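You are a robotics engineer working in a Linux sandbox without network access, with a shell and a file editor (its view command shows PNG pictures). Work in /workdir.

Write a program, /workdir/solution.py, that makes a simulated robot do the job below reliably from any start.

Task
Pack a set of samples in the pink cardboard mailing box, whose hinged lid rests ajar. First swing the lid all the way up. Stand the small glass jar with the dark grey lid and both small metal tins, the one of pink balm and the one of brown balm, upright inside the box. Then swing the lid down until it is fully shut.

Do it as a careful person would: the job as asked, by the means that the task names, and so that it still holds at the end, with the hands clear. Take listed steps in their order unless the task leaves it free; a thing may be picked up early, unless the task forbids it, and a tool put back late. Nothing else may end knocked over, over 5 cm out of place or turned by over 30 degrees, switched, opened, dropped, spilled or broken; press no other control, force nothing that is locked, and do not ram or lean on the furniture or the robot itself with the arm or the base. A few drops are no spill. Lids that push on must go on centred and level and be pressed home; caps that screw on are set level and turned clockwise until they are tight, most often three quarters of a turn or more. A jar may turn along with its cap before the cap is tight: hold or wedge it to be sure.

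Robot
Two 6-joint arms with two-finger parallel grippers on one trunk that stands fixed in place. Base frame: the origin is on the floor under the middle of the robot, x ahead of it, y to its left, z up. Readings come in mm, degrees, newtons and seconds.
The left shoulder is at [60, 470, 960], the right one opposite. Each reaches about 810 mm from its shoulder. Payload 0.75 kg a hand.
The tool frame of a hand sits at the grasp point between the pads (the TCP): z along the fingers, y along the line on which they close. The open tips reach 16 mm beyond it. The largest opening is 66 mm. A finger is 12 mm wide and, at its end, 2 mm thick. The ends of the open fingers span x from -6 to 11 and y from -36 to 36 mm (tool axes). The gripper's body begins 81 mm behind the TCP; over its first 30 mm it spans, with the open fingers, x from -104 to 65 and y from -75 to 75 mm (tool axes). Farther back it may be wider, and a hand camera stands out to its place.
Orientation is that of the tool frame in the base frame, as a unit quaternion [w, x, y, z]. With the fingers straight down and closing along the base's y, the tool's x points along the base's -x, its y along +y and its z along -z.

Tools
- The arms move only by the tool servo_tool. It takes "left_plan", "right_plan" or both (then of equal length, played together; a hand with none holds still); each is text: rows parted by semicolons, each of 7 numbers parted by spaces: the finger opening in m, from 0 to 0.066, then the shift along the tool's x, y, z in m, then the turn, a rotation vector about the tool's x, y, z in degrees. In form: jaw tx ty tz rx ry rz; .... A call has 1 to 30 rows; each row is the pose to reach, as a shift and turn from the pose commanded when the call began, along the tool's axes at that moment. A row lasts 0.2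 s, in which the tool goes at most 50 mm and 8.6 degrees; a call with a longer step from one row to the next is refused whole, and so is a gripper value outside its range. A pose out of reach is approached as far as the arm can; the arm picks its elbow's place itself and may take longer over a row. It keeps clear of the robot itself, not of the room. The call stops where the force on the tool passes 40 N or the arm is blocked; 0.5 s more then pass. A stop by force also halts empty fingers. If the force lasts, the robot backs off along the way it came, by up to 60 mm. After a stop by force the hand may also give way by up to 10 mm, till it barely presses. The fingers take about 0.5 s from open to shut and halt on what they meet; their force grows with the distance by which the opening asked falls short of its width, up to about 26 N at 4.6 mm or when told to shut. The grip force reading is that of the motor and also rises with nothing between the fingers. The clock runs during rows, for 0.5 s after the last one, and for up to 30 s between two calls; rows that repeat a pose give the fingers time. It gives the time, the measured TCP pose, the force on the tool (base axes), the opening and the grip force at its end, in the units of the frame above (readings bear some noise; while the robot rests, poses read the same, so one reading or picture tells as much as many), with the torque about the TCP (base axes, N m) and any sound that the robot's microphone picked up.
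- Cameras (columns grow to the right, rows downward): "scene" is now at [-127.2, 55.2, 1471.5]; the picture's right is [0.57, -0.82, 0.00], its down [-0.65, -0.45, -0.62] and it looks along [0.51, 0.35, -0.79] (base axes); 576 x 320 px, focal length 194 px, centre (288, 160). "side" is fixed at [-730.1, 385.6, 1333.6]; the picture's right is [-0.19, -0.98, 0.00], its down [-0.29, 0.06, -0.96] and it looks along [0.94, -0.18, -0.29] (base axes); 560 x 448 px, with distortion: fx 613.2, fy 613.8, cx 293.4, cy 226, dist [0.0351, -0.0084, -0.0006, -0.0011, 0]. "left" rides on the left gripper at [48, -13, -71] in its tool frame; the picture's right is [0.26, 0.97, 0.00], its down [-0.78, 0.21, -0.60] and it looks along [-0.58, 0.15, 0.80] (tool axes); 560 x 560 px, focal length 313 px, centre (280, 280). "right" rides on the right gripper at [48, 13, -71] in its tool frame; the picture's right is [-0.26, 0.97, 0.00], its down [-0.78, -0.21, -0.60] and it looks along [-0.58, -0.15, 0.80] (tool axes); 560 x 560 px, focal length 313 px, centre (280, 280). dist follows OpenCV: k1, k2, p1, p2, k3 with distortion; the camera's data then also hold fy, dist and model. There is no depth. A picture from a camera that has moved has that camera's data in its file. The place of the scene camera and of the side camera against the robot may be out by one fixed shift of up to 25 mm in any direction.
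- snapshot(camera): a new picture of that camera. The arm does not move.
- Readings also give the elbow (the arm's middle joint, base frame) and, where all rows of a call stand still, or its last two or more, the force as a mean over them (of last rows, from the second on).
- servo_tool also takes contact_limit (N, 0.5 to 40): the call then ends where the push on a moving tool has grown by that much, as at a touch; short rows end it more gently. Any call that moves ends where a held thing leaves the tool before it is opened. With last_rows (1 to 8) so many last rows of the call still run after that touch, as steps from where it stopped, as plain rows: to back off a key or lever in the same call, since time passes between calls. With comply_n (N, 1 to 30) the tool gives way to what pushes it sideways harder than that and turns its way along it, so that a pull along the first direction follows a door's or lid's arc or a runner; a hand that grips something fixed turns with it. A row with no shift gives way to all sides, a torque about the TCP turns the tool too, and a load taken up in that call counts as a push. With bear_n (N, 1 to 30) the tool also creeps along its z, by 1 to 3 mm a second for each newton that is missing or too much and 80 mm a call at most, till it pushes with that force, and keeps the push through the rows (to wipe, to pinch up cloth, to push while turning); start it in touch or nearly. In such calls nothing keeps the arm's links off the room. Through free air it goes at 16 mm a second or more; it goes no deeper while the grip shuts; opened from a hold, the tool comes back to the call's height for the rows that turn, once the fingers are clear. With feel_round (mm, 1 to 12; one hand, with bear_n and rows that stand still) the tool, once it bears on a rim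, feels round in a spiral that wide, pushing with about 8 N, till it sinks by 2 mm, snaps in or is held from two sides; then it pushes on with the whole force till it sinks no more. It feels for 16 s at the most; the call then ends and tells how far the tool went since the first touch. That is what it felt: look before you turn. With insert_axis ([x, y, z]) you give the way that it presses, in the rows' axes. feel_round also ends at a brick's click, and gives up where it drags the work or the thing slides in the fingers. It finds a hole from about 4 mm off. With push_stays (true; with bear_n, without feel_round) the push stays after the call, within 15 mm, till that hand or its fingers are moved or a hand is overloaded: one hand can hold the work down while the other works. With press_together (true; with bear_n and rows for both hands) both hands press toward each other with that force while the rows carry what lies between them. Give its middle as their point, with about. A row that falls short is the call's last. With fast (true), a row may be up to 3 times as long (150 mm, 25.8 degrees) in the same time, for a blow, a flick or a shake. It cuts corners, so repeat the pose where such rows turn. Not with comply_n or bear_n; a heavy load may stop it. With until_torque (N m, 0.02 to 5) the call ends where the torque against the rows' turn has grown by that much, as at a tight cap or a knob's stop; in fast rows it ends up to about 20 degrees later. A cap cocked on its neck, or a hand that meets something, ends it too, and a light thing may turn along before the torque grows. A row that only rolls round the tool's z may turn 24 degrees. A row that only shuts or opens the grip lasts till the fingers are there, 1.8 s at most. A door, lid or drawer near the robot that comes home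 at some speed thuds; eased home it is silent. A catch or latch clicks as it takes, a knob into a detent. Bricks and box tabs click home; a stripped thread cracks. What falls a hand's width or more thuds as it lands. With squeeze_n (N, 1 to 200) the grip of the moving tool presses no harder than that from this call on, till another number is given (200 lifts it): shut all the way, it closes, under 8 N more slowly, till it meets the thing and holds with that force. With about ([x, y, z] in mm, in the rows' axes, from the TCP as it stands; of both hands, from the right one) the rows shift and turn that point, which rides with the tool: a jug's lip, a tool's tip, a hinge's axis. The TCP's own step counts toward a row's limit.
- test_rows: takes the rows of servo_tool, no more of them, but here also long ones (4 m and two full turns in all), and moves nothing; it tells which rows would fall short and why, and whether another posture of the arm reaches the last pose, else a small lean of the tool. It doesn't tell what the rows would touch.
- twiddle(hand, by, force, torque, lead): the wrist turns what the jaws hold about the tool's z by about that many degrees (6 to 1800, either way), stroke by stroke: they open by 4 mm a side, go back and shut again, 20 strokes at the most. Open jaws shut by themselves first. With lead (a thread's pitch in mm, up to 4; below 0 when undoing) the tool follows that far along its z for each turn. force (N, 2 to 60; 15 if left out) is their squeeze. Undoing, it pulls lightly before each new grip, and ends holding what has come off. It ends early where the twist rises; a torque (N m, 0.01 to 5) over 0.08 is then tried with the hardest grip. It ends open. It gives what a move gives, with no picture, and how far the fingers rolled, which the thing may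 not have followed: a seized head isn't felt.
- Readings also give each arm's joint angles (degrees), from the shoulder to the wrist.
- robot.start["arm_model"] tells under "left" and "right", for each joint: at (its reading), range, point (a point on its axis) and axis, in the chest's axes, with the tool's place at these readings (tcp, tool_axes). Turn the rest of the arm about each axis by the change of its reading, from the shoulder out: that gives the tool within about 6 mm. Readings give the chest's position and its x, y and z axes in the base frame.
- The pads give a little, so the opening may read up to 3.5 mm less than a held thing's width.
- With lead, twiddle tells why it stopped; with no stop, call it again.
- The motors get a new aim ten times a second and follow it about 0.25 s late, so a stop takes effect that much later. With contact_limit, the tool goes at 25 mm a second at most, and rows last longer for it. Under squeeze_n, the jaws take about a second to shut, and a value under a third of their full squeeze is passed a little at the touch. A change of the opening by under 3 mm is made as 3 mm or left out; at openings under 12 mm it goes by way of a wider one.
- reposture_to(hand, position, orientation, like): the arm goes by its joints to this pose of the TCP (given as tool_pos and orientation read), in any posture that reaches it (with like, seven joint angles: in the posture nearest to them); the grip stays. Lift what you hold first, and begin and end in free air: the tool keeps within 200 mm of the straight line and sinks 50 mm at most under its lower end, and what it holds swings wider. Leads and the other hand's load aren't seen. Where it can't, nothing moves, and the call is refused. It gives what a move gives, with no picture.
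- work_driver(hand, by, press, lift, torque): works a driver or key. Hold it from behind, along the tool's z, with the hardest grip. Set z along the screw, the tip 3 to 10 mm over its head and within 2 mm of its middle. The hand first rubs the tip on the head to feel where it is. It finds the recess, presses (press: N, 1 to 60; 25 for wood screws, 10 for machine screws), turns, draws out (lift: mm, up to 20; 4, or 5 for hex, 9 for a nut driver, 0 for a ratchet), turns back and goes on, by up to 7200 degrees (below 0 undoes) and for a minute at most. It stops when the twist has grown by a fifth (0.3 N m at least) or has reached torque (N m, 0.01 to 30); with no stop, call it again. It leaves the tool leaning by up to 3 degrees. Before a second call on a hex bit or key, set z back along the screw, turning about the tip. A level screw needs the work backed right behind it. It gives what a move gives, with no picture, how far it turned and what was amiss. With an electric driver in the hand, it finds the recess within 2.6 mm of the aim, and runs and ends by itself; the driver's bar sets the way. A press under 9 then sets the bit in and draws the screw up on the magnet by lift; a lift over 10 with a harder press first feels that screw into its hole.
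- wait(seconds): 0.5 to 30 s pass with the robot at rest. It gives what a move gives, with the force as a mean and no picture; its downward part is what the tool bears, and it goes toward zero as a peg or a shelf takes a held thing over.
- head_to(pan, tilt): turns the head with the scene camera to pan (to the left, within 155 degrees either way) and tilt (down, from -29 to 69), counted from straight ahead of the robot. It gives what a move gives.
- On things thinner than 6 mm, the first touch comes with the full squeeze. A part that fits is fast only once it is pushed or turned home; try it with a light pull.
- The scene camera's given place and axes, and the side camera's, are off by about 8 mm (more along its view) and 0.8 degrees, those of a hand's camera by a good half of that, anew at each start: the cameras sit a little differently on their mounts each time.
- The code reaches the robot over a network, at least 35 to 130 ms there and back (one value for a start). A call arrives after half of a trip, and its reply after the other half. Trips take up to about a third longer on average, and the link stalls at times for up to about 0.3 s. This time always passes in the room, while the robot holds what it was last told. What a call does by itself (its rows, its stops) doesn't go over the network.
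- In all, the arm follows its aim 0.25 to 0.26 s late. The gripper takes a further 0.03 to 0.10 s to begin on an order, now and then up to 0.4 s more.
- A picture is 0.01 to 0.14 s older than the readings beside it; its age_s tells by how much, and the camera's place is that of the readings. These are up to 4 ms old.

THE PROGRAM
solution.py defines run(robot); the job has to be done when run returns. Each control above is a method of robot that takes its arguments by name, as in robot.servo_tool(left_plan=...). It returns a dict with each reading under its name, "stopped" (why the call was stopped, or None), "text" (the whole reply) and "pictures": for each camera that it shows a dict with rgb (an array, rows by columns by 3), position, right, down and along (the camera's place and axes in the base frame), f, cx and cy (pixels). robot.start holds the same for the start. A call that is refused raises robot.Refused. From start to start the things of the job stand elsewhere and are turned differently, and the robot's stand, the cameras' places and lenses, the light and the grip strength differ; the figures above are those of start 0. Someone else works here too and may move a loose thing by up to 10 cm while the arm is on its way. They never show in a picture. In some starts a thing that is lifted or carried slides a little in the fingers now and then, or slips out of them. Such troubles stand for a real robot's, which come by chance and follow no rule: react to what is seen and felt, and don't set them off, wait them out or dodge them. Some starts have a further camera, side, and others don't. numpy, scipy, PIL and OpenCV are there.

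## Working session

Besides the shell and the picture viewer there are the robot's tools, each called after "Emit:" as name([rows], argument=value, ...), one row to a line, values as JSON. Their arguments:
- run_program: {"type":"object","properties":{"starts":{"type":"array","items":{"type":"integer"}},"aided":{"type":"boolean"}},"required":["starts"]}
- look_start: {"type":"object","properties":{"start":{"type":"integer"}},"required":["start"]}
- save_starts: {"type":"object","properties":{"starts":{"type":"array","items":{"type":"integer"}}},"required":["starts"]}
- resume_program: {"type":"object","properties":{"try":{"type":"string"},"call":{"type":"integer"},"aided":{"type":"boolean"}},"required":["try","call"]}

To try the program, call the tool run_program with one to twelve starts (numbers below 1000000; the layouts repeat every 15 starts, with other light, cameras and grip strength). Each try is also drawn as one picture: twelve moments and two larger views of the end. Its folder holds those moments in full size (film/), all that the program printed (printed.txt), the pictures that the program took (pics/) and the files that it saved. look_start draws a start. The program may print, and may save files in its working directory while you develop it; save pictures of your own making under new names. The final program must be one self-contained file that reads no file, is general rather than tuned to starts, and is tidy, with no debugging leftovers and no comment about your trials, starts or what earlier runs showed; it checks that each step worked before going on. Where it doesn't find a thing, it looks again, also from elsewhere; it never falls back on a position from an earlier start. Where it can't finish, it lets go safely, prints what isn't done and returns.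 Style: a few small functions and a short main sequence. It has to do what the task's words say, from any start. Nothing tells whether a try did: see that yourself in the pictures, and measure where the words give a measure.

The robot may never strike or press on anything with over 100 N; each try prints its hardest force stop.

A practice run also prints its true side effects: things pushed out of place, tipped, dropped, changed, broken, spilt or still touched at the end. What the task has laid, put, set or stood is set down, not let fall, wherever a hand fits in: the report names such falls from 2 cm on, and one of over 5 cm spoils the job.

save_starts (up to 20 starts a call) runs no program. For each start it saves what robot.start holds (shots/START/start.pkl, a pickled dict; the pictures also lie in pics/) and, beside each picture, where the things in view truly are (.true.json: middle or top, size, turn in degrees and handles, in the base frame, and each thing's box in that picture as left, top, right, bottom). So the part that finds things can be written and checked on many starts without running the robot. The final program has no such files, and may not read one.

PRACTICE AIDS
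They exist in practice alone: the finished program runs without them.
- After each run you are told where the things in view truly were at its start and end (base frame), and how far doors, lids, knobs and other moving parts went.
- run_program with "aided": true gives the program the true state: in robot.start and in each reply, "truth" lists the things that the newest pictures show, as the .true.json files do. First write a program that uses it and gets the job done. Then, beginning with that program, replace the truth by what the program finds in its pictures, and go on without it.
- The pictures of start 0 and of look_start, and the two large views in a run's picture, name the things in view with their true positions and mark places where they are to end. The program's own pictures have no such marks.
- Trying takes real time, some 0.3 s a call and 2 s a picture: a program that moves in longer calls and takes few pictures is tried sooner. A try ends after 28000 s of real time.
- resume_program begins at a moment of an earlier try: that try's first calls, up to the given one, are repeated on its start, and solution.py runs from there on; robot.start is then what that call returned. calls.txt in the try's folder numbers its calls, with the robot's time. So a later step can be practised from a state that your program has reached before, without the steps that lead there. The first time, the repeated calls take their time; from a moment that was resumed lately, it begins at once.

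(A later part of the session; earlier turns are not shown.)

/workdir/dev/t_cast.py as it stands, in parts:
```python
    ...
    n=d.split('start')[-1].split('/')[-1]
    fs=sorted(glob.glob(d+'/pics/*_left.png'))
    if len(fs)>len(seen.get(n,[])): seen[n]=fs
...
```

Emit:
run_program(starts=[337,338,339,341,342,343,344])

```text
start 337: the program ran to its end; ended at 364 s after 262 calls; force stops 0; side effects: none; picture: runs/040_start337/film.png
truly, at the start (base frame, mm): pink mailer lid middle [403.0, 330.0, 847.0], turned to 29.3 degrees (shut 0.0, open 130.0); sample jar middle [360.0, 110.0, 774.0], turned -90.0 degrees; pink mailer inside top [400.0, 330.0, 753.0], turned -90.0 degrees; balm tin middle [369.0, -122.0, 771.0], turned 26.0 degrees; balm tin middle [471.0, 109.0, 771.0], turned 86.0 degrees; glass cleaner spray trigger middle [430.0, -253.0, 975.0], turned to -0.0 degrees (shut 0.0, open 20.0); glass cleaner spray middle [430.0, -290.0, 885.0], turned -90.0 degrees; card reader middle [480.0, -460.0, 761.0], turned -78.0 degrees; pink mailer middle [400.0, 330.0, 780.0], turned -90.0 degrees; eye shadow palette lid middle [556.0, 546.0, 805.0], turned to 105.0 degrees (shut 0.0, open 125.0); eye shadow palette middle [500.0, 540.0, 756.0], turned -84.0 degrees; lip gloss middle [480.0, 690.0, 802.0], turned -90.0 degrees; lip gloss middle [450.0, 730.0, 802.0], turned -90.0 degrees; airbrush compressor vent valve middle [643.0, -150.0, 939.0], turned to 0.0 degrees (shut 0.0, open 90.0); card reader charger middle [730.0, -450.0, 768.0], turned -90.0 degrees; bulb mirror middle [740.0, 470.0, 985.0], turned -90.0 degrees
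truly, at the end (base frame, mm): pink mailer lid middle [389.0, 329.0, 812.0], turned to -0.0 degrees (shut 0.0, open 130.0); sample jar middle [391.0, 382.0, 777.0], turned -90.0 degrees; pink mailer inside top [395.0, 329.0, 753.0], turned -91.0 degrees; balm tin middle [394.0, 322.0, 774.0], turned 162.0 degrees; balm tin middle [389.0, 265.0, 774.0], turned 132.0 degrees; lid middle [391.0, 382.0, 798.0], turned -90.0 degrees; pink mailer middle [395.0, 329.0, 780.0], turned -91.0 degrees; eye shadow palette lid middle [556.0, 546.0, 805.0], turned to 105.0 degrees (shut 0.0, open 125.0); glass cleaner spray trigger middle [430.0, -253.0, 975.0], turned to -0.0 degrees (shut 0.0, open 20.0); eye shadow palette middle [500.0, 540.0, 756.0], turned -84.0 degrees; lip gloss middle [480.0, 690.0, 802.0], turned -90.0 degrees; glass cleaner spray middle [430.0, -290.0, 885.0], turned -90.0 degrees; lip gloss middle [450.0, 730.0, 802.0], turned -90.0 degrees; lip gloss middle [480.0, 770.0, 802.0], turned -90.0 degrees; bulb mirror middle [740.0, 470.0, 985.0], turned -90.0 degrees; card reader middle [480.0, -460.0, 761.0], turned -78.0 degrees
truly, parts that move: pink mailer lid turns from 0 (shut) to 130 (open) degrees: 29.3 at the start, -0 to 130 on the way, -0 at the end; glass cleaner spray trigger turns from 0 (shut) to 20 (open) degrees: -0 at the start, -0 to -0 on the way, -0 at the end; eye shadow palette lid turns from 0 (shut) to 125 (open) degrees: 105 at the start, 105 to 105 on the way, 105 at the end; airbrush compressor vent valve turns from 0 (shut) to 90 (open) degrees: 0 at the start, 0 to 0 on the way, 0 at the end; bulb mirror power switch slides from 0 (shut) to 18 (open) mm: 0 at the start, 0 to 0 on the way, 0 at the end; airbrush air slider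 slides from 0 (shut) to 18 (open) mm: 0 at the start, 0 to 0 on the way, 0 at the end; airbrush compressor power switch slides from 0 (shut) to 18 (open) mm: 0 at the start, 0 to 0 on the way, 0 at the end; mirror table blushers drawer slides from 0 (shut) to 330 (open) mm: 0 at the start, 0 to 0 on the way, 0 at the end
Done: the samples stand in the box and its lid is shut.

start 338: the program ran to its end; ended at 450 s after 375 calls; force stops 0; side effects: balm tin tipped; balm tin was dropped, not set down; balm tin was let fall 7 cm into its place; picture: runs/040_start338/film.png
truly, at the start (base frame, mm): pink mailer lid middle [403.0, 330.0, 847.0], turned to 29.3 degrees (shut 0.0, open 130.0); sample jar middle [360.0, 110.0, 774.0], turned -90.0 degrees; pink mailer inside top [400.0, 330.0, 753.0], turned -90.0 degrees; balm tin middle [367.0, -54.0, 771.0], turned 166.0 degrees; balm tin middle [442.0, 151.0, 771.0], turned -166.0 degrees; glass cleaner spray trigger middle [430.0, -253.0, 975.0], turned to -0.0 degrees (shut 0.0, open 20.0); glass cleaner spray middle [430.0, -290.0, 885.0], turned -90.0 degrees; card reader middle [480.0, -460.0, 761.0], turned -78.0 degrees; pink mailer middle [400.0, 330.0, 780.0], turned -90.0 degrees; eye shadow palette lid middle [556.0, 546.0, 805.0], turned to 105.0 degrees (shut 0.0, open 125.0); eye shadow palette middle [500.0, 540.0, 756.0], turned -84.0 degrees; airbrush compressor vent valve middle [643.0, -150.0, 939.0], turned to 0.0 degrees (shut 0.0, open 90.0); lid middle [360.0, 110.0, 795.0], turned -90.0 degrees; card reader charger middle [730.0, -450.0, 768.0], turned -90.0 degrees; airbrush compressor power switch middle [596.0, -111.0, 898.0], slid to 0.0 (shut 0.0, open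 18.0); lip gloss middle [480.0, 690.0, 802.0], turned -90.0 degrees
truly, at the end (base frame, mm): pink mailer lid middle [518.0, 330.0, 866.0], turned to 130.0 degrees (shut 0.0, open 130.0); sample jar middle [408.0, 384.0, 777.0], turned -60.0 degrees; pink mailer inside top [407.0, 329.0, 753.0], turned -90.0 degrees; balm tin middle [403.0, 327.0, 774.0], turned 108.0 degrees; balm tin middle [479.0, 172.0, 771.0], turned 120.0 degrees; glass cleaner spray trigger middle [430.0, -253.0, 975.0], turned to -0.0 degrees (shut 0.0, open 20.0); lid middle [408.0, 384.0, 798.0], turned -60.0 degrees; glass cleaner spray middle [430.0, -290.0, 885.0], turned -90.0 degrees; pink mailer middle [407.0, 329.0, 780.0], turned -90.0 degrees; card reader middle [480.0, -460.0, 761.0], turned -78.0 degrees; eye shadow palette lid middle [556.0, 546.0, 805.0], turned to 105.0 degrees (shut 0.0, open 125.0); eye shadow palette middle [500.0, 540.0, 756.0], turned -84.0 degrees; lip gloss middle [480.0, 690.0, 802.0], turned -90.0 degrees; lip gloss middle [450.0, 730.0, 802.0], turned -90.0 degrees
truly, parts that move: pink mailer lid turns from 0 (shut) to 130 (open) degrees: 29.3 at the start, 29.3 to 130 on the way, 130 at the end; glass cleaner spray trigger turns from 0 (shut) to 20 (open) degrees: -0 at the start, -0 to -0 on the way, -0 at the end; eye shadow palette lid turns from 0 (shut) to 125 (open) degrees: 105 at the start, 105 to 105 on the way, 105 at the end; airbrush compressor vent valve turns from 0 (shut) to 90 (open) degrees: 0 at the start, 0 to 0 on the way, 0 at the end; airbrush compressor power switch slides from 0 (shut) to 18 (open) mm: 0 at the start, 0 to 0 on the way, 0 at the end; bulb mirror power switch slides from 0 (shut) to 18 (open) mm: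 0 at the start, 0 to 0 on the way, 0 at the end; airbrush air slider slides from 0 (shut) to 18 (open) mm: 0 at the start, 0 to 0 on the way, 0 at the end; mirror table blushers drawer slides from 0 (shut) to 330 (open) mm: 0 at the start, 0 to 0 on the way, 0 at the end
Trying again: the left arm was stopped: stopped in row 6 (left hand): the held thing left the tool; the commanded pose is now the measured one
Trying again: the left arm was stopped: stopped in row 7 (left hand): the held thing left the tool; the commanded pose is now the measured one
Trying again: the left arm was stopped: stopped in row 10 (left hand): the held thing left the tool; the commanded pose is now the measured one
Not done: pack the samples, shut the lid (not set upright in the box: tin of brown balm).

start 339: the program ran to its end; ended at 379 s after 261 calls; force stops 0; side effects: none; picture: runs/040_start339/film.png
truly, at the start (base frame, mm): pink mailer lid middle [453.0, 330.0, 847.0], turned to 29.3 degrees (shut 0.0, open 130.0); sample jar middle [410.0, 110.0, 774.0], turned -90.0 degrees; pink mailer inside top [450.0, 330.0, 753.0], turned -90.0 degrees; balm tin middle [410.0, -30.0, 771.0], turned -90.0 degrees; balm tin middle [497.0, 191.0, 771.0], turned 66.0 degrees; lid middle [410.0, 110.0, 795.0], turned -90.0 degrees; airbrush air slider middle [554.0, 17.0, 864.0], slid to 0.0 (shut 0.0, open 18.0); airbrush middle [521.0, 25.0, 814.0], turned -120.0 degrees; glass cleaner spray trigger middle [480.0, -253.0, 975.0], turned to -0.0 degrees (shut 0.0, open 20.0); airbrush holder middle [530.0, 20.0, 767.0], turned -120.0 degrees; air hose middle [521.0, -89.0, 763.0]; airbrush compressor power switch middle [646.0, -111.0, 898.0], slid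 to 0.0 (shut 0.0, open 18.0); glass cleaner spray middle [480.0, -290.0, 885.0], turned -90.0 degrees; pink mailer middle [450.0, 330.0, 780.0], turned -90.0 degrees; airbrush compressor vent valve middle [693.0, -150.0, 939.0], turned to 0.0 degrees (shut 0.0, open 90.0)
truly, at the end (base frame, mm): pink mailer lid middle [443.0, 329.0, 812.0], turned to -0.0 degrees (shut 0.0, open 130.0); sample jar middle [444.0, 379.0, 777.0], turned -76.0 degrees; balm tin middle [450.0, 331.0, 774.0], turned -118.0 degrees; balm tin middle [446.0, 268.0, 774.0], turned -130.0 degrees; lid middle [444.0, 379.0, 798.0], turned -76.0 degrees; pink mailer middle [449.0, 329.0, 780.0], turned -90.0 degrees; eye shadow palette lid middle [606.0, 546.0, 805.0], turned to 105.0 degrees (shut 0.0, open 125.0); eye shadow palette middle [550.0, 540.0, 756.0], turned -84.0 degrees; lip gloss middle [530.0, 690.0, 802.0], turned -90.0 degrees; glass cleaner spray trigger middle [480.0, -253.0, 975.0], turned to -0.0 degrees (shut 0.0, open 20.0); lip gloss middle [500.0, 730.0, 802.0], turned -90.0 degrees; glass cleaner spray middle [480.0, -290.0, 885.0], turned -90.0 degrees; lip gloss middle [530.0, 770.0, 802.0], turned -90.0 degrees; bulb mirror middle [790.0, 470.0, 985.0], turned -90.0 degrees; card reader middle [530.0, -460.0, 761.0], turned -78.0 degrees; microfibre cloth middle [635.0, 167.0, 753.0], its own corners [[562.0, 246.0, 754.0], [558.0, 99.0, 753.0], [705.0, 91.0, 755.0], [709.0, 238.0, 754.0]], 100% lying open
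truly, parts that move: pink mailer lid turns from 0 (shut) to 130 (open) degrees: 29.3 at the start, -0 to 130 on the way, -0 at the end; airbrush air slider slides from 0 (shut) to 18 (open) mm: 0 at the start, 0 to 0 on the way, 0 at the end; glass cleaner spray trigger turns from 0 (shut) to 20 (open) degrees: -0 at the start, -0 to -0 on the way, -0 at the end; airbrush compressor power switch slides from 0 (shut) to 18 (open) mm: 0 at the start, 0 to 0 on the way, 0 at the end; airbrush compressor vent valve turns from 0 (shut) to 90 (open) degrees: 0 at the start, 0 to 0 on the way, 0 at the end; eye shadow palette lid turns from 0 (shut) to 125 (open) degrees: 105 at the start, 105 to 105 on the way, 105 at the end; bulb mirror power switch slides from 0 (shut) to 18 (open) mm: 0 at the start, 0 to 0 on the way, 0 at the end; mirror table blushers drawer slides from 0 (shut) to 330 (open) mm: 0 at the start, 0 to 0 on the way, 0 at the end
Trying again: the left arm was stopped: stopped in row 9 (left hand): the held thing left the tool; the commanded pose is now the measured one
Done: the samples stand in the box and its lid is shut.

start 341: the program ran to its end; ended at 263 s after 177 calls; force stops 0; side effects: none; picture: runs/040_start341/film.png
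truly, at the start (base frame, mm): pink mailer lid middle [403.0, 330.0, 847.0], turned to 29.3 degrees (shut 0.0, open 130.0); sample jar middle [360.0, 110.0, 774.0], turned -90.0 degrees; pink mailer inside top [400.0, 330.0, 753.0], turned -90.0 degrees; balm tin middle [379.0, 46.0, 771.0], turned -1.0 degrees; balm tin middle [442.0, 183.0, 771.0], turned -64.0 degrees; glass cleaner spray trigger middle [430.0, -253.0, 975.0], turned to -0.0 degrees (shut 0.0, open 20.0); glass cleaner spray middle [430.0, -290.0, 885.0], turned -90.0 degrees; card reader middle [480.0, -460.0, 761.0], turned -78.0 degrees; pink mailer middle [400.0, 330.0, 780.0], turned -90.0 degrees; lid middle [360.0, 110.0, 795.0], turned -90.0 degrees; airbrush compressor vent valve middle [643.0, -150.0, 939.0], turned to 0.0 degrees (shut 0.0, open 90.0); card reader charger middle [730.0, -450.0, 768.0], turned -90.0 degrees; airbrush compressor power switch middle [596.0, -111.0, 898.0], slid to 0.0 (shut 0.0, open 18.0); eye shadow palette middle [500.0, 540.0, 756.0], turned -84.0 degrees; eye shadow palette lid middle [556.0, 546.0, 805.0], turned to 105.0 degrees (shut 0.0, open 125.0)
truly, at the end (base frame, mm): pink mailer lid middle [395.0, 329.0, 812.0], turned to -0.0 degrees (shut 0.0, open 130.0); sample jar middle [391.0, 386.0, 777.0], turned -104.0 degrees; balm tin middle [399.0, 325.0, 774.0], turned -44.0 degrees; balm tin middle [394.0, 269.0, 774.0], turned 115.0 degrees; lid middle [391.0, 386.0, 798.0], turned -104.0 degrees; pink mailer middle [401.0, 329.0, 780.0], turned -89.0 degrees; eye shadow palette lid middle [556.0, 546.0, 805.0], turned to 105.0 degrees (shut 0.0, open 125.0); eye shadow palette middle [500.0, 540.0, 756.0], turned -84.0 degrees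; glass cleaner spray trigger middle [430.0, -253.0, 975.0], turned to -0.0 degrees (shut 0.0, open 20.0); lip gloss middle [480.0, 690.0, 802.0], turned -90.0 degrees; lip gloss middle [450.0, 730.0, 802.0], turned -90.0 degrees; glass cleaner spray middle [430.0, -290.0, 885.0], turned -90.0 degrees; bulb mirror middle [740.0, 470.0, 985.0], turned -90.0 degrees; lip gloss middle [480.0, 770.0, 802.0], turned -90.0 degrees; bulb mirror power switch middle [666.0, 619.0, 800.0], slid to 0.0 (shut 0.0, open 18.0); card reader middle [480.0, -460.0, 761.0], turned -78.0 degrees
truly, parts that move: pink mailer lid turns from 0 (shut) to 130 (open) degrees: 29.3 at the start, -0 to 130 on the way, -0 at the end; glass cleaner spray trigger turns from 0 (shut) to 20 (open) degrees: -0 at the start, -0 to -0 on the way, -0 at the end; airbrush compressor vent valve turns from 0 (shut) to 90 (open) degrees: 0 at the start, 0 to 0 on the way, 0 at the end; airbrush compressor power switch slides from 0 (shut) to 18 (open) mm: 0 at the start, 0 to 0 on the way, 0 at the end; eye shadow palette lid turns from 0 (shut) to 125 (open) degrees: 105 at the start, 105 to 105 on the way, 105 at the end; bulb mirror power switch slides from 0 (shut) to 18 (open) mm: 0 at the start, 0 to 0 on the way, 0 at the end; airbrush air slider slides from 0 (shut) to 18 (open) mm: 0 at the start, 0 to 0 on the way, 0 at the end
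Done: the samples stand in the box and its lid is shut.

start 342: the program ran to its end; ended at 269 s after 176 calls; force stops 0; side effects: none; picture: runs/040_start342/film.png
truly, at the start (base frame, mm): pink mailer lid middle [403.0, 330.0, 847.0], turned to 29.3 degrees (shut 0.0, open 130.0); sample jar middle [360.0, 110.0, 774.0], turned -90.0 degrees; pink mailer inside top [400.0, 330.0, 753.0], turned -90.0 degrees; balm tin middle [342.0, 4.0, 771.0], turned -95.0 degrees; balm tin middle [470.0, 191.0, 771.0], turned 101.0 degrees; glass cleaner spray trigger middle [430.0, -253.0, 975.0], turned to -0.0 degrees (shut 0.0, open 20.0); glass cleaner spray middle [430.0, -290.0, 885.0], turned -90.0 degrees; card reader middle [480.0, -460.0, 761.0], turned -78.0 degrees; pink mailer middle [400.0, 330.0, 780.0], turned -90.0 degrees; eye shadow palette lid middle [556.0, 546.0, 805.0], turned to 105.0 degrees (shut 0.0, open 125.0); airbrush compressor vent valve middle [643.0, -150.0, 939.0], turned to 0.0 degrees (shut 0.0, open 90.0); card reader charger middle [730.0, -450.0, 768.0], turned -90.0 degrees; airbrush compressor power switch middle [596.0, -111.0, 898.0], slid to 0.0 (shut 0.0, open 18.0); eye shadow palette middle [500.0, 540.0, 756.0], turned -84.0 degrees; bulb mirror middle [740.0, 470.0, 985.0], turned -90.0 degrees
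truly, at the end (base frame, mm): pink mailer lid middle [383.0, 328.0, 814.0], turned to 1.4 degrees (shut 0.0, open 130.0); sample jar middle [388.0, 383.0, 777.0], turned 120.0 degrees; balm tin middle [387.0, 324.0, 774.0], turned -100.0 degrees; balm tin middle [388.0, 263.0, 774.0], turned -76.0 degrees; lid middle [388.0, 383.0, 798.0], turned 120.0 degrees; pink mailer middle [389.0, 328.0, 780.0], turned -90.0 degrees; glass cleaner spray trigger middle [430.0, -253.0, 975.0], turned to -0.0 degrees (shut 0.0, open 20.0); eye shadow palette lid middle [556.0, 546.0, 805.0], turned to 105.0 degrees (shut 0.0, open 125.0); eye shadow palette middle [500.0, 540.0, 756.0], turned -84.0 degrees; lip gloss middle [480.0, 690.0, 802.0], turned -90.0 degrees; glass cleaner spray middle [430.0, -290.0, 885.0], turned -90.0 degrees; lip gloss middle [450.0, 730.0, 802.0], turned -90.0 degrees; lip gloss middle [480.0, 770.0, 802.0], turned -90.0 degrees; card reader middle [480.0, -460.0, 761.0], turned -78.0 degrees; bulb mirror middle [740.0, 470.0, 985.0], turned -90.0 degrees; microfibre cloth middle [585.0, 167.0, 753.0], its own corners [[512.0, 246.0, 754.0], [508.0, 99.0, 753.0], [655.0, 91.0, 755.0], [659.0, 238.0, 754.0]], 100% lying open
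truly, parts that move: pink mailer lid turns from 0 (shut) to 130 (open) degrees: 29.3 at the start, 1.4 to 130 on the way, 1.4 at the end; glass cleaner spray trigger turns from 0 (shut) to 20 (open) degrees: -0 at the start, -0 to -0 on the way, -0 at the end; eye shadow palette lid turns from 0 (shut) to 125 (open) degrees: 105 at the start, 105 to 105 on the way, 105 at the end; airbrush compressor vent valve turns from 0 (shut) to 90 (open) degrees: 0 at the start, 0 to 0 on the way, 0 at the end; airbrush compressor power switch slides from 0 (shut) to 18 (open) mm: 0 at the start, 0 to 0 on the way, 0 at the end; bulb mirror power switch slides from 0 (shut) to 18 (open) mm: 0 at the start, 0 to 0 on the way, 0 at the end; airbrush air slider slides from 0 (shut) to 18 (open) mm: 0 at the start, 0 to 0 on the way, 0 at the end; mirror table blushers drawer slides from 0 (shut) to 330 (open) mm: 0 at the start, 0 to 0 on the way, 0 at the end
Done: the samples stand in the box and its lid is shut.

start 343: the program ran to its end; ended at 254 s after 179 calls; force stops 0; side effects: none; picture: runs/040_start343/film.png
truly, at the start (base frame, mm): pink mailer lid middle [403.0, 330.0, 847.0], turned to 29.3 degrees (shut 0.0, open 130.0); sample jar middle [360.0, 110.0, 774.0], turned -90.0 degrees; pink mailer inside top [400.0, 330.0, 753.0], turned -90.0 degrees; balm tin middle [359.0, 33.0, 771.0], turned 167.0 degrees; balm tin middle [403.0, 174.0, 771.0], turned 80.0 degrees; airbrush air slider middle [504.0, 17.0, 864.0], slid to 0.0 (shut 0.0, open 18.0); lid middle [360.0, 110.0, 795.0], turned -90.0 degrees; airbrush middle [471.0, 25.0, 814.0], turned -120.0 degrees; glass cleaner spray trigger middle [430.0, -253.0, 975.0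], turned to -0.0 degrees (shut 0.0, open 20.0); air hose middle [471.0, -89.0, 763.0]; airbrush holder middle [480.0, 20.0, 767.0], turned -120.0 degrees; airbrush compressor power switch middle [596.0, -111.0, 898.0], slid to 0.0 (shut 0.0, open 18.0); glass cleaner spray middle [430.0, -290.0, 885.0], turned -90.0 degrees; airbrush compressor vent valve middle [643.0, -150.0, 939.0], turned to 0.0 degrees (shut 0.0, open 90.0); pink mailer middle [400.0, 330.0, 780.0], turned -90.0 degrees
truly, at the end (base frame, mm): pink mailer lid middle [388.0, 330.0, 812.0], turned to -0.0 degrees (shut 0.0, open 130.0); sample jar middle [394.0, 383.0, 777.0], turned -71.0 degrees; balm tin middle [397.0, 322.0, 774.0], turned -152.0 degrees; balm tin middle [392.0, 268.0, 774.0], turned 65.0 degrees; lid middle [393.0, 383.0, 798.0], turned -71.0 degrees; pink mailer middle [394.0, 330.0, 780.0], turned -90.0 degrees; eye shadow palette lid middle [556.0, 546.0, 805.0], turned to 105.0 degrees (shut 0.0, open 125.0); eye shadow palette middle [500.0, 540.0, 756.0], turned -84.0 degrees; glass cleaner spray trigger middle [430.0, -253.0, 975.0], turned to -0.0 degrees (shut 0.0, open 20.0); lip gloss middle [480.0, 690.0, 802.0], turned -90.0 degrees; lip gloss middle [450.0, 730.0, 802.0], turned -90.0 degrees; glass cleaner spray middle [430.0, -290.0, 885.0], turned -90.0 degrees; bulb mirror middle [740.0, 470.0, 985.0], turned -90.0 degrees; lip gloss middle [480.0, 770.0, 802.0], turned -90.0 degrees; card reader middle [480.0, -460.0, 761.0], turned -78.0 degrees; microfibre cloth middle [585.0, 167.0, 753.0], its own corners [[512.0, 246.0, 754.0], [508.0, 99.0, 753.0], [655.0, 91.0, 755.0], [659.0, 238.0, 754.0]], 100% lying open
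truly, parts that move: pink mailer lid turns from 0 (shut) to 130 (open) degrees: 29.3 at the start, -0 to 130 on the way, -0 at the end; airbrush air slider slides from 0 (shut) to 18 (open) mm: 0 at the start, 0 to 0 on the way, 0 at the end; glass cleaner spray trigger turns from 0 (shut) to 20 (open) degrees: -0 at the start, -0 to -0 on the way, -0 at the end; airbrush compressor power switch slides from 0 (shut) to 18 (open) mm: 0 at the start, 0 to 0 on the way, 0 at the end; airbrush compressor vent valve turns from 0 (shut) to 90 (open) degrees: 0 at the start, 0 to 0 on the way, 0 at the end; eye shadow palette lid turns from 0 (shut) to 125 (open) degrees: 105 at the start, 105 to 105 on the way, 105 at the end; bulb mirror power switch slides from 0 (shut) to 18 (open) mm: 0 at the start, 0 to 0 on the way, 0 at the end
Done: the samples stand in the box and its lid is shut.

start 344: the program ran to its end; ended at 338 s after 239 calls; force stops 0; side effects: none; picture: runs/040_start344/film.png
truly, at the start (base frame, mm): pink mailer lid middle [403.0, 330.0, 847.0], turned to 29.3 degrees (shut 0.0, open 130.0); sample jar middle [360.0, 110.0, 774.0], turned -90.0 degrees; pink mailer inside top [400.0, 330.0, 753.0], turned -90.0 degrees; balm tin middle [345.0, -59.0, 771.0], turned 110.0 degrees; balm tin middle [471.0, 120.0, 771.0], turned 97.0 degrees; glass cleaner spray trigger middle [430.0, -253.0, 975.0], turned to -0.0 degrees (shut 0.0, open 20.0); glass cleaner spray middle [430.0, -290.0, 885.0], turned -90.0 degrees; card reader middle [480.0, -460.0, 761.0], turned -78.0 degrees; pink mailer middle [400.0, 330.0, 780.0], turned -90.0 degrees; airbrush compressor vent valve middle [643.0, -150.0, 939.0], turned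 to 0.0 degrees (shut 0.0, open 90.0); card reader charger middle [730.0, -450.0, 768.0], turned -90.0 degrees; airbrush compressor power switch middle [596.0, -111.0, 898.0], slid to 0.0 (shut 0.0, open 18.0)
truly, at the end (base frame, mm): pink mailer lid middle [391.0, 328.0, 812.0], turned to -0.0 degrees (shut 0.0, open 130.0); sample jar middle [389.0, 383.0, 777.0], turned -77.0 degrees; balm tin middle [395.0, 322.0, 774.0], turned 104.0 degrees; balm tin middle [393.0, 268.0, 774.0], turned 71.0 degrees; lid middle [389.0, 383.0, 798.0], turned -77.0 degrees; pink mailer middle [397.0, 328.0, 780.0], turned -90.0 degrees; eye shadow palette lid middle [556.0, 546.0, 805.0], turned to 105.0 degrees (shut 0.0, open 125.0); eye shadow palette middle [500.0, 540.0, 756.0], turned -84.0 degrees; glass cleaner spray trigger middle [430.0, -253.0, 975.0], turned to -0.0 degrees (shut 0.0, open 20.0); lip gloss middle [480.0, 690.0, 802.0], turned -90.0 degrees; glass cleaner spray middle [430.0, -290.0, 885.0], turned -90.0 degrees; lip gloss middle [450.0, 730.0, 802.0], turned -90.0 degrees; bulb mirror middle [740.0, 470.0, 985.0], turned -90.0 degrees; lip gloss middle [480.0, 770.0, 802.0], turned -90.0 degrees; card reader middle [480.0, -460.0, 761.0], turned -78.0 degrees; microfibre cloth middle [585.0, 167.0, 753.0], its own corners [[512.0, 246.0, 754.0], [508.0, 99.0, 753.0], [655.0, 91.0, 755.0], [659.0, 238.0, 754.0]], 100% lying open
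truly, parts that move: pink mailer lid turns from 0 (shut) to 130 (open) degrees: 29.3 at the start, -0 to 130 on the way, -0 at the end; glass cleaner spray trigger turns from 0 (shut) to 20 (open) degrees: -0 at the start, -0 to -0 on the way, -0 at the end; airbrush compressor vent valve turns from 0 (shut) to 90 (open) degrees: 0 at the start, 0 to 0 on the way, 0 at the end; airbrush compressor power switch slides from 0 (shut) to 18 (open) mm: 0 at the start, 0 to 0 on the way, 0 at the end; eye shadow palette lid turns from 0 (shut) to 125 (open) degrees: 105 at the start, 105 to 105 on the way, 105 at the end; airbrush air slider slides from 0 (shut) to 18 (open) mm: 0 at the start, 0 to 0 on the way, 0 at the end; mirror table blushers drawer slides from 0 (shut) to 330 (open) mm: 0 at the start, 0 to 0 on the way, 0 at the end
Done: the samples stand in the box and its lid is shut.
```

```bash
cd /workdir
tail -16 runs/040_start342/calls.txt | tr '\n' ';'; echo; ls runs/040_start338/pics/*_left.png | tail -75 | sed 's/.*pics.//; s/_left.png//' | tr '\n' ' '; grep -n reposture runs/040_start338/calls.txt | tr '\n' ';'; grep -h -A9 "l to .* F[0-9]* lid [0-9]\.\|l to .* F[0-9]* lid 1[0-9]\." runs/038_start1092/dbg.txt | tail -14 | sed 's/  */ /g' | cut -c1-110
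```

```text
161 237.6 s servo_tool;162 240.0 s servo_tool;163 242.2 s servo_tool;164 244.6 s servo_tool;165 244.7 s snapshot;166 248.5 s servo_tool;167 250.5 s servo_tool;168 255.7 s servo_tool;169 257.8 s servo_tool;170 260.0 s servo_tool;171 262.0 s servo_tool;172 263.2 s servo_tool;173 265.1 s servo_tool;174 267.1 s servo_tool;175 269.3 s servo_tool;176 269.4 s snapshot;
232 234 236 238 240 242 245 247 249 251 253 255 257 259 261 264 267 269 271 273 275 277 279 281 283 286 288 290 292 295 297 300 306 322 325 327 329 331 333 335 337 339 341 344 346 348 350 352 354 356 358 360 362 364 366 368 370 373 375 377 379 381 384 386 388 391 393 395 397 399 401 403 405 407 409 1:1 0.8 s reposture_to;4:4 4.8 s reposture_to;97:97 132.3 s reposture_to;133:133 177.9 s reposture_to;170:170 224.4 s reposture_to; #191 l to [298.9 323.2 844.3] h-89 err [ 0.6 -1.9 1.6] 0.4 w 65.8 F7 lid 8.5
 #192 l to [298.9 323.2 839.3] h-89 err [1.9 1.5 1. ] 0.7 w 65.8 F7 lid 6.1
 #193 l to [298.9 323.2 834.3] h-89 err [ 0. -0.3 0.9] 0.5 w 65.8 F6 lid 3.5
 #194 l to [298.9 323.2 829.3] h-89 err [ 0.6 -1.2 1.5] 0.7 w 65.8 F7 lid 1.5
 #195 l to [298.9 323.2 824.3] h-89 err [ 1.3 -1. 2.9] 0.9 w 65.5 F13 lid -0.0
 TRUE tin0 [388. 325. 774.] -101.0 0
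 #196 l to [298.9 323.2 819.3] h-89 err [ 2.5 -1.4 7.4] 1.5 w 65.5 F23 lid -0.0
 #197 l to [301.4 321.8 826.7] h-89 err [-0.2 -0.2 -0.1] 0.2 w 65.5 F6 lid -0.0
 TRUE tin1 [391. 267. 774.] -71.0 0
 #198 l to [301.2 321.6 886.6] h-89 err [ 1.2 -1.1 3.9] 0.7 w 65.8 F9 lid -0.0
 #199 l to [302.4 320.5 960. ] h-89 err [-0.8 0.2 -0.9] 0.3 w 65.8 F10 lid -0.0
 #200 l to [ 371.2 459.4 1005. ] h-79 err [2.8 2.4 4.5] 0.8 w 65.8 F12 lid -0.0
 #201 look 60
```

```bash
cd /workdir && ls runs | tail -30 && wc -l src/* solution.py
```

```text
031_start327
031_start328
031_start329
037_start1005
037_start1012
037_start1034
037_start1064
037_start1069
037_start1079
037_start1092
037_start328
038_start108
038_start1092
038_start304
038_start326
038_start6
039_start330
039_start331
039_start332
039_start333
039_start334
039_start335
039_start336
040_start337
040_start338
040_start339
040_start341
040_start342
040_start343
040_start344
  310 src/a_vision.py
  107 src/b_items.py
  169 src/d_arm.py
  467 src/e_job.py
 1043 solution.py
 2096 total
```

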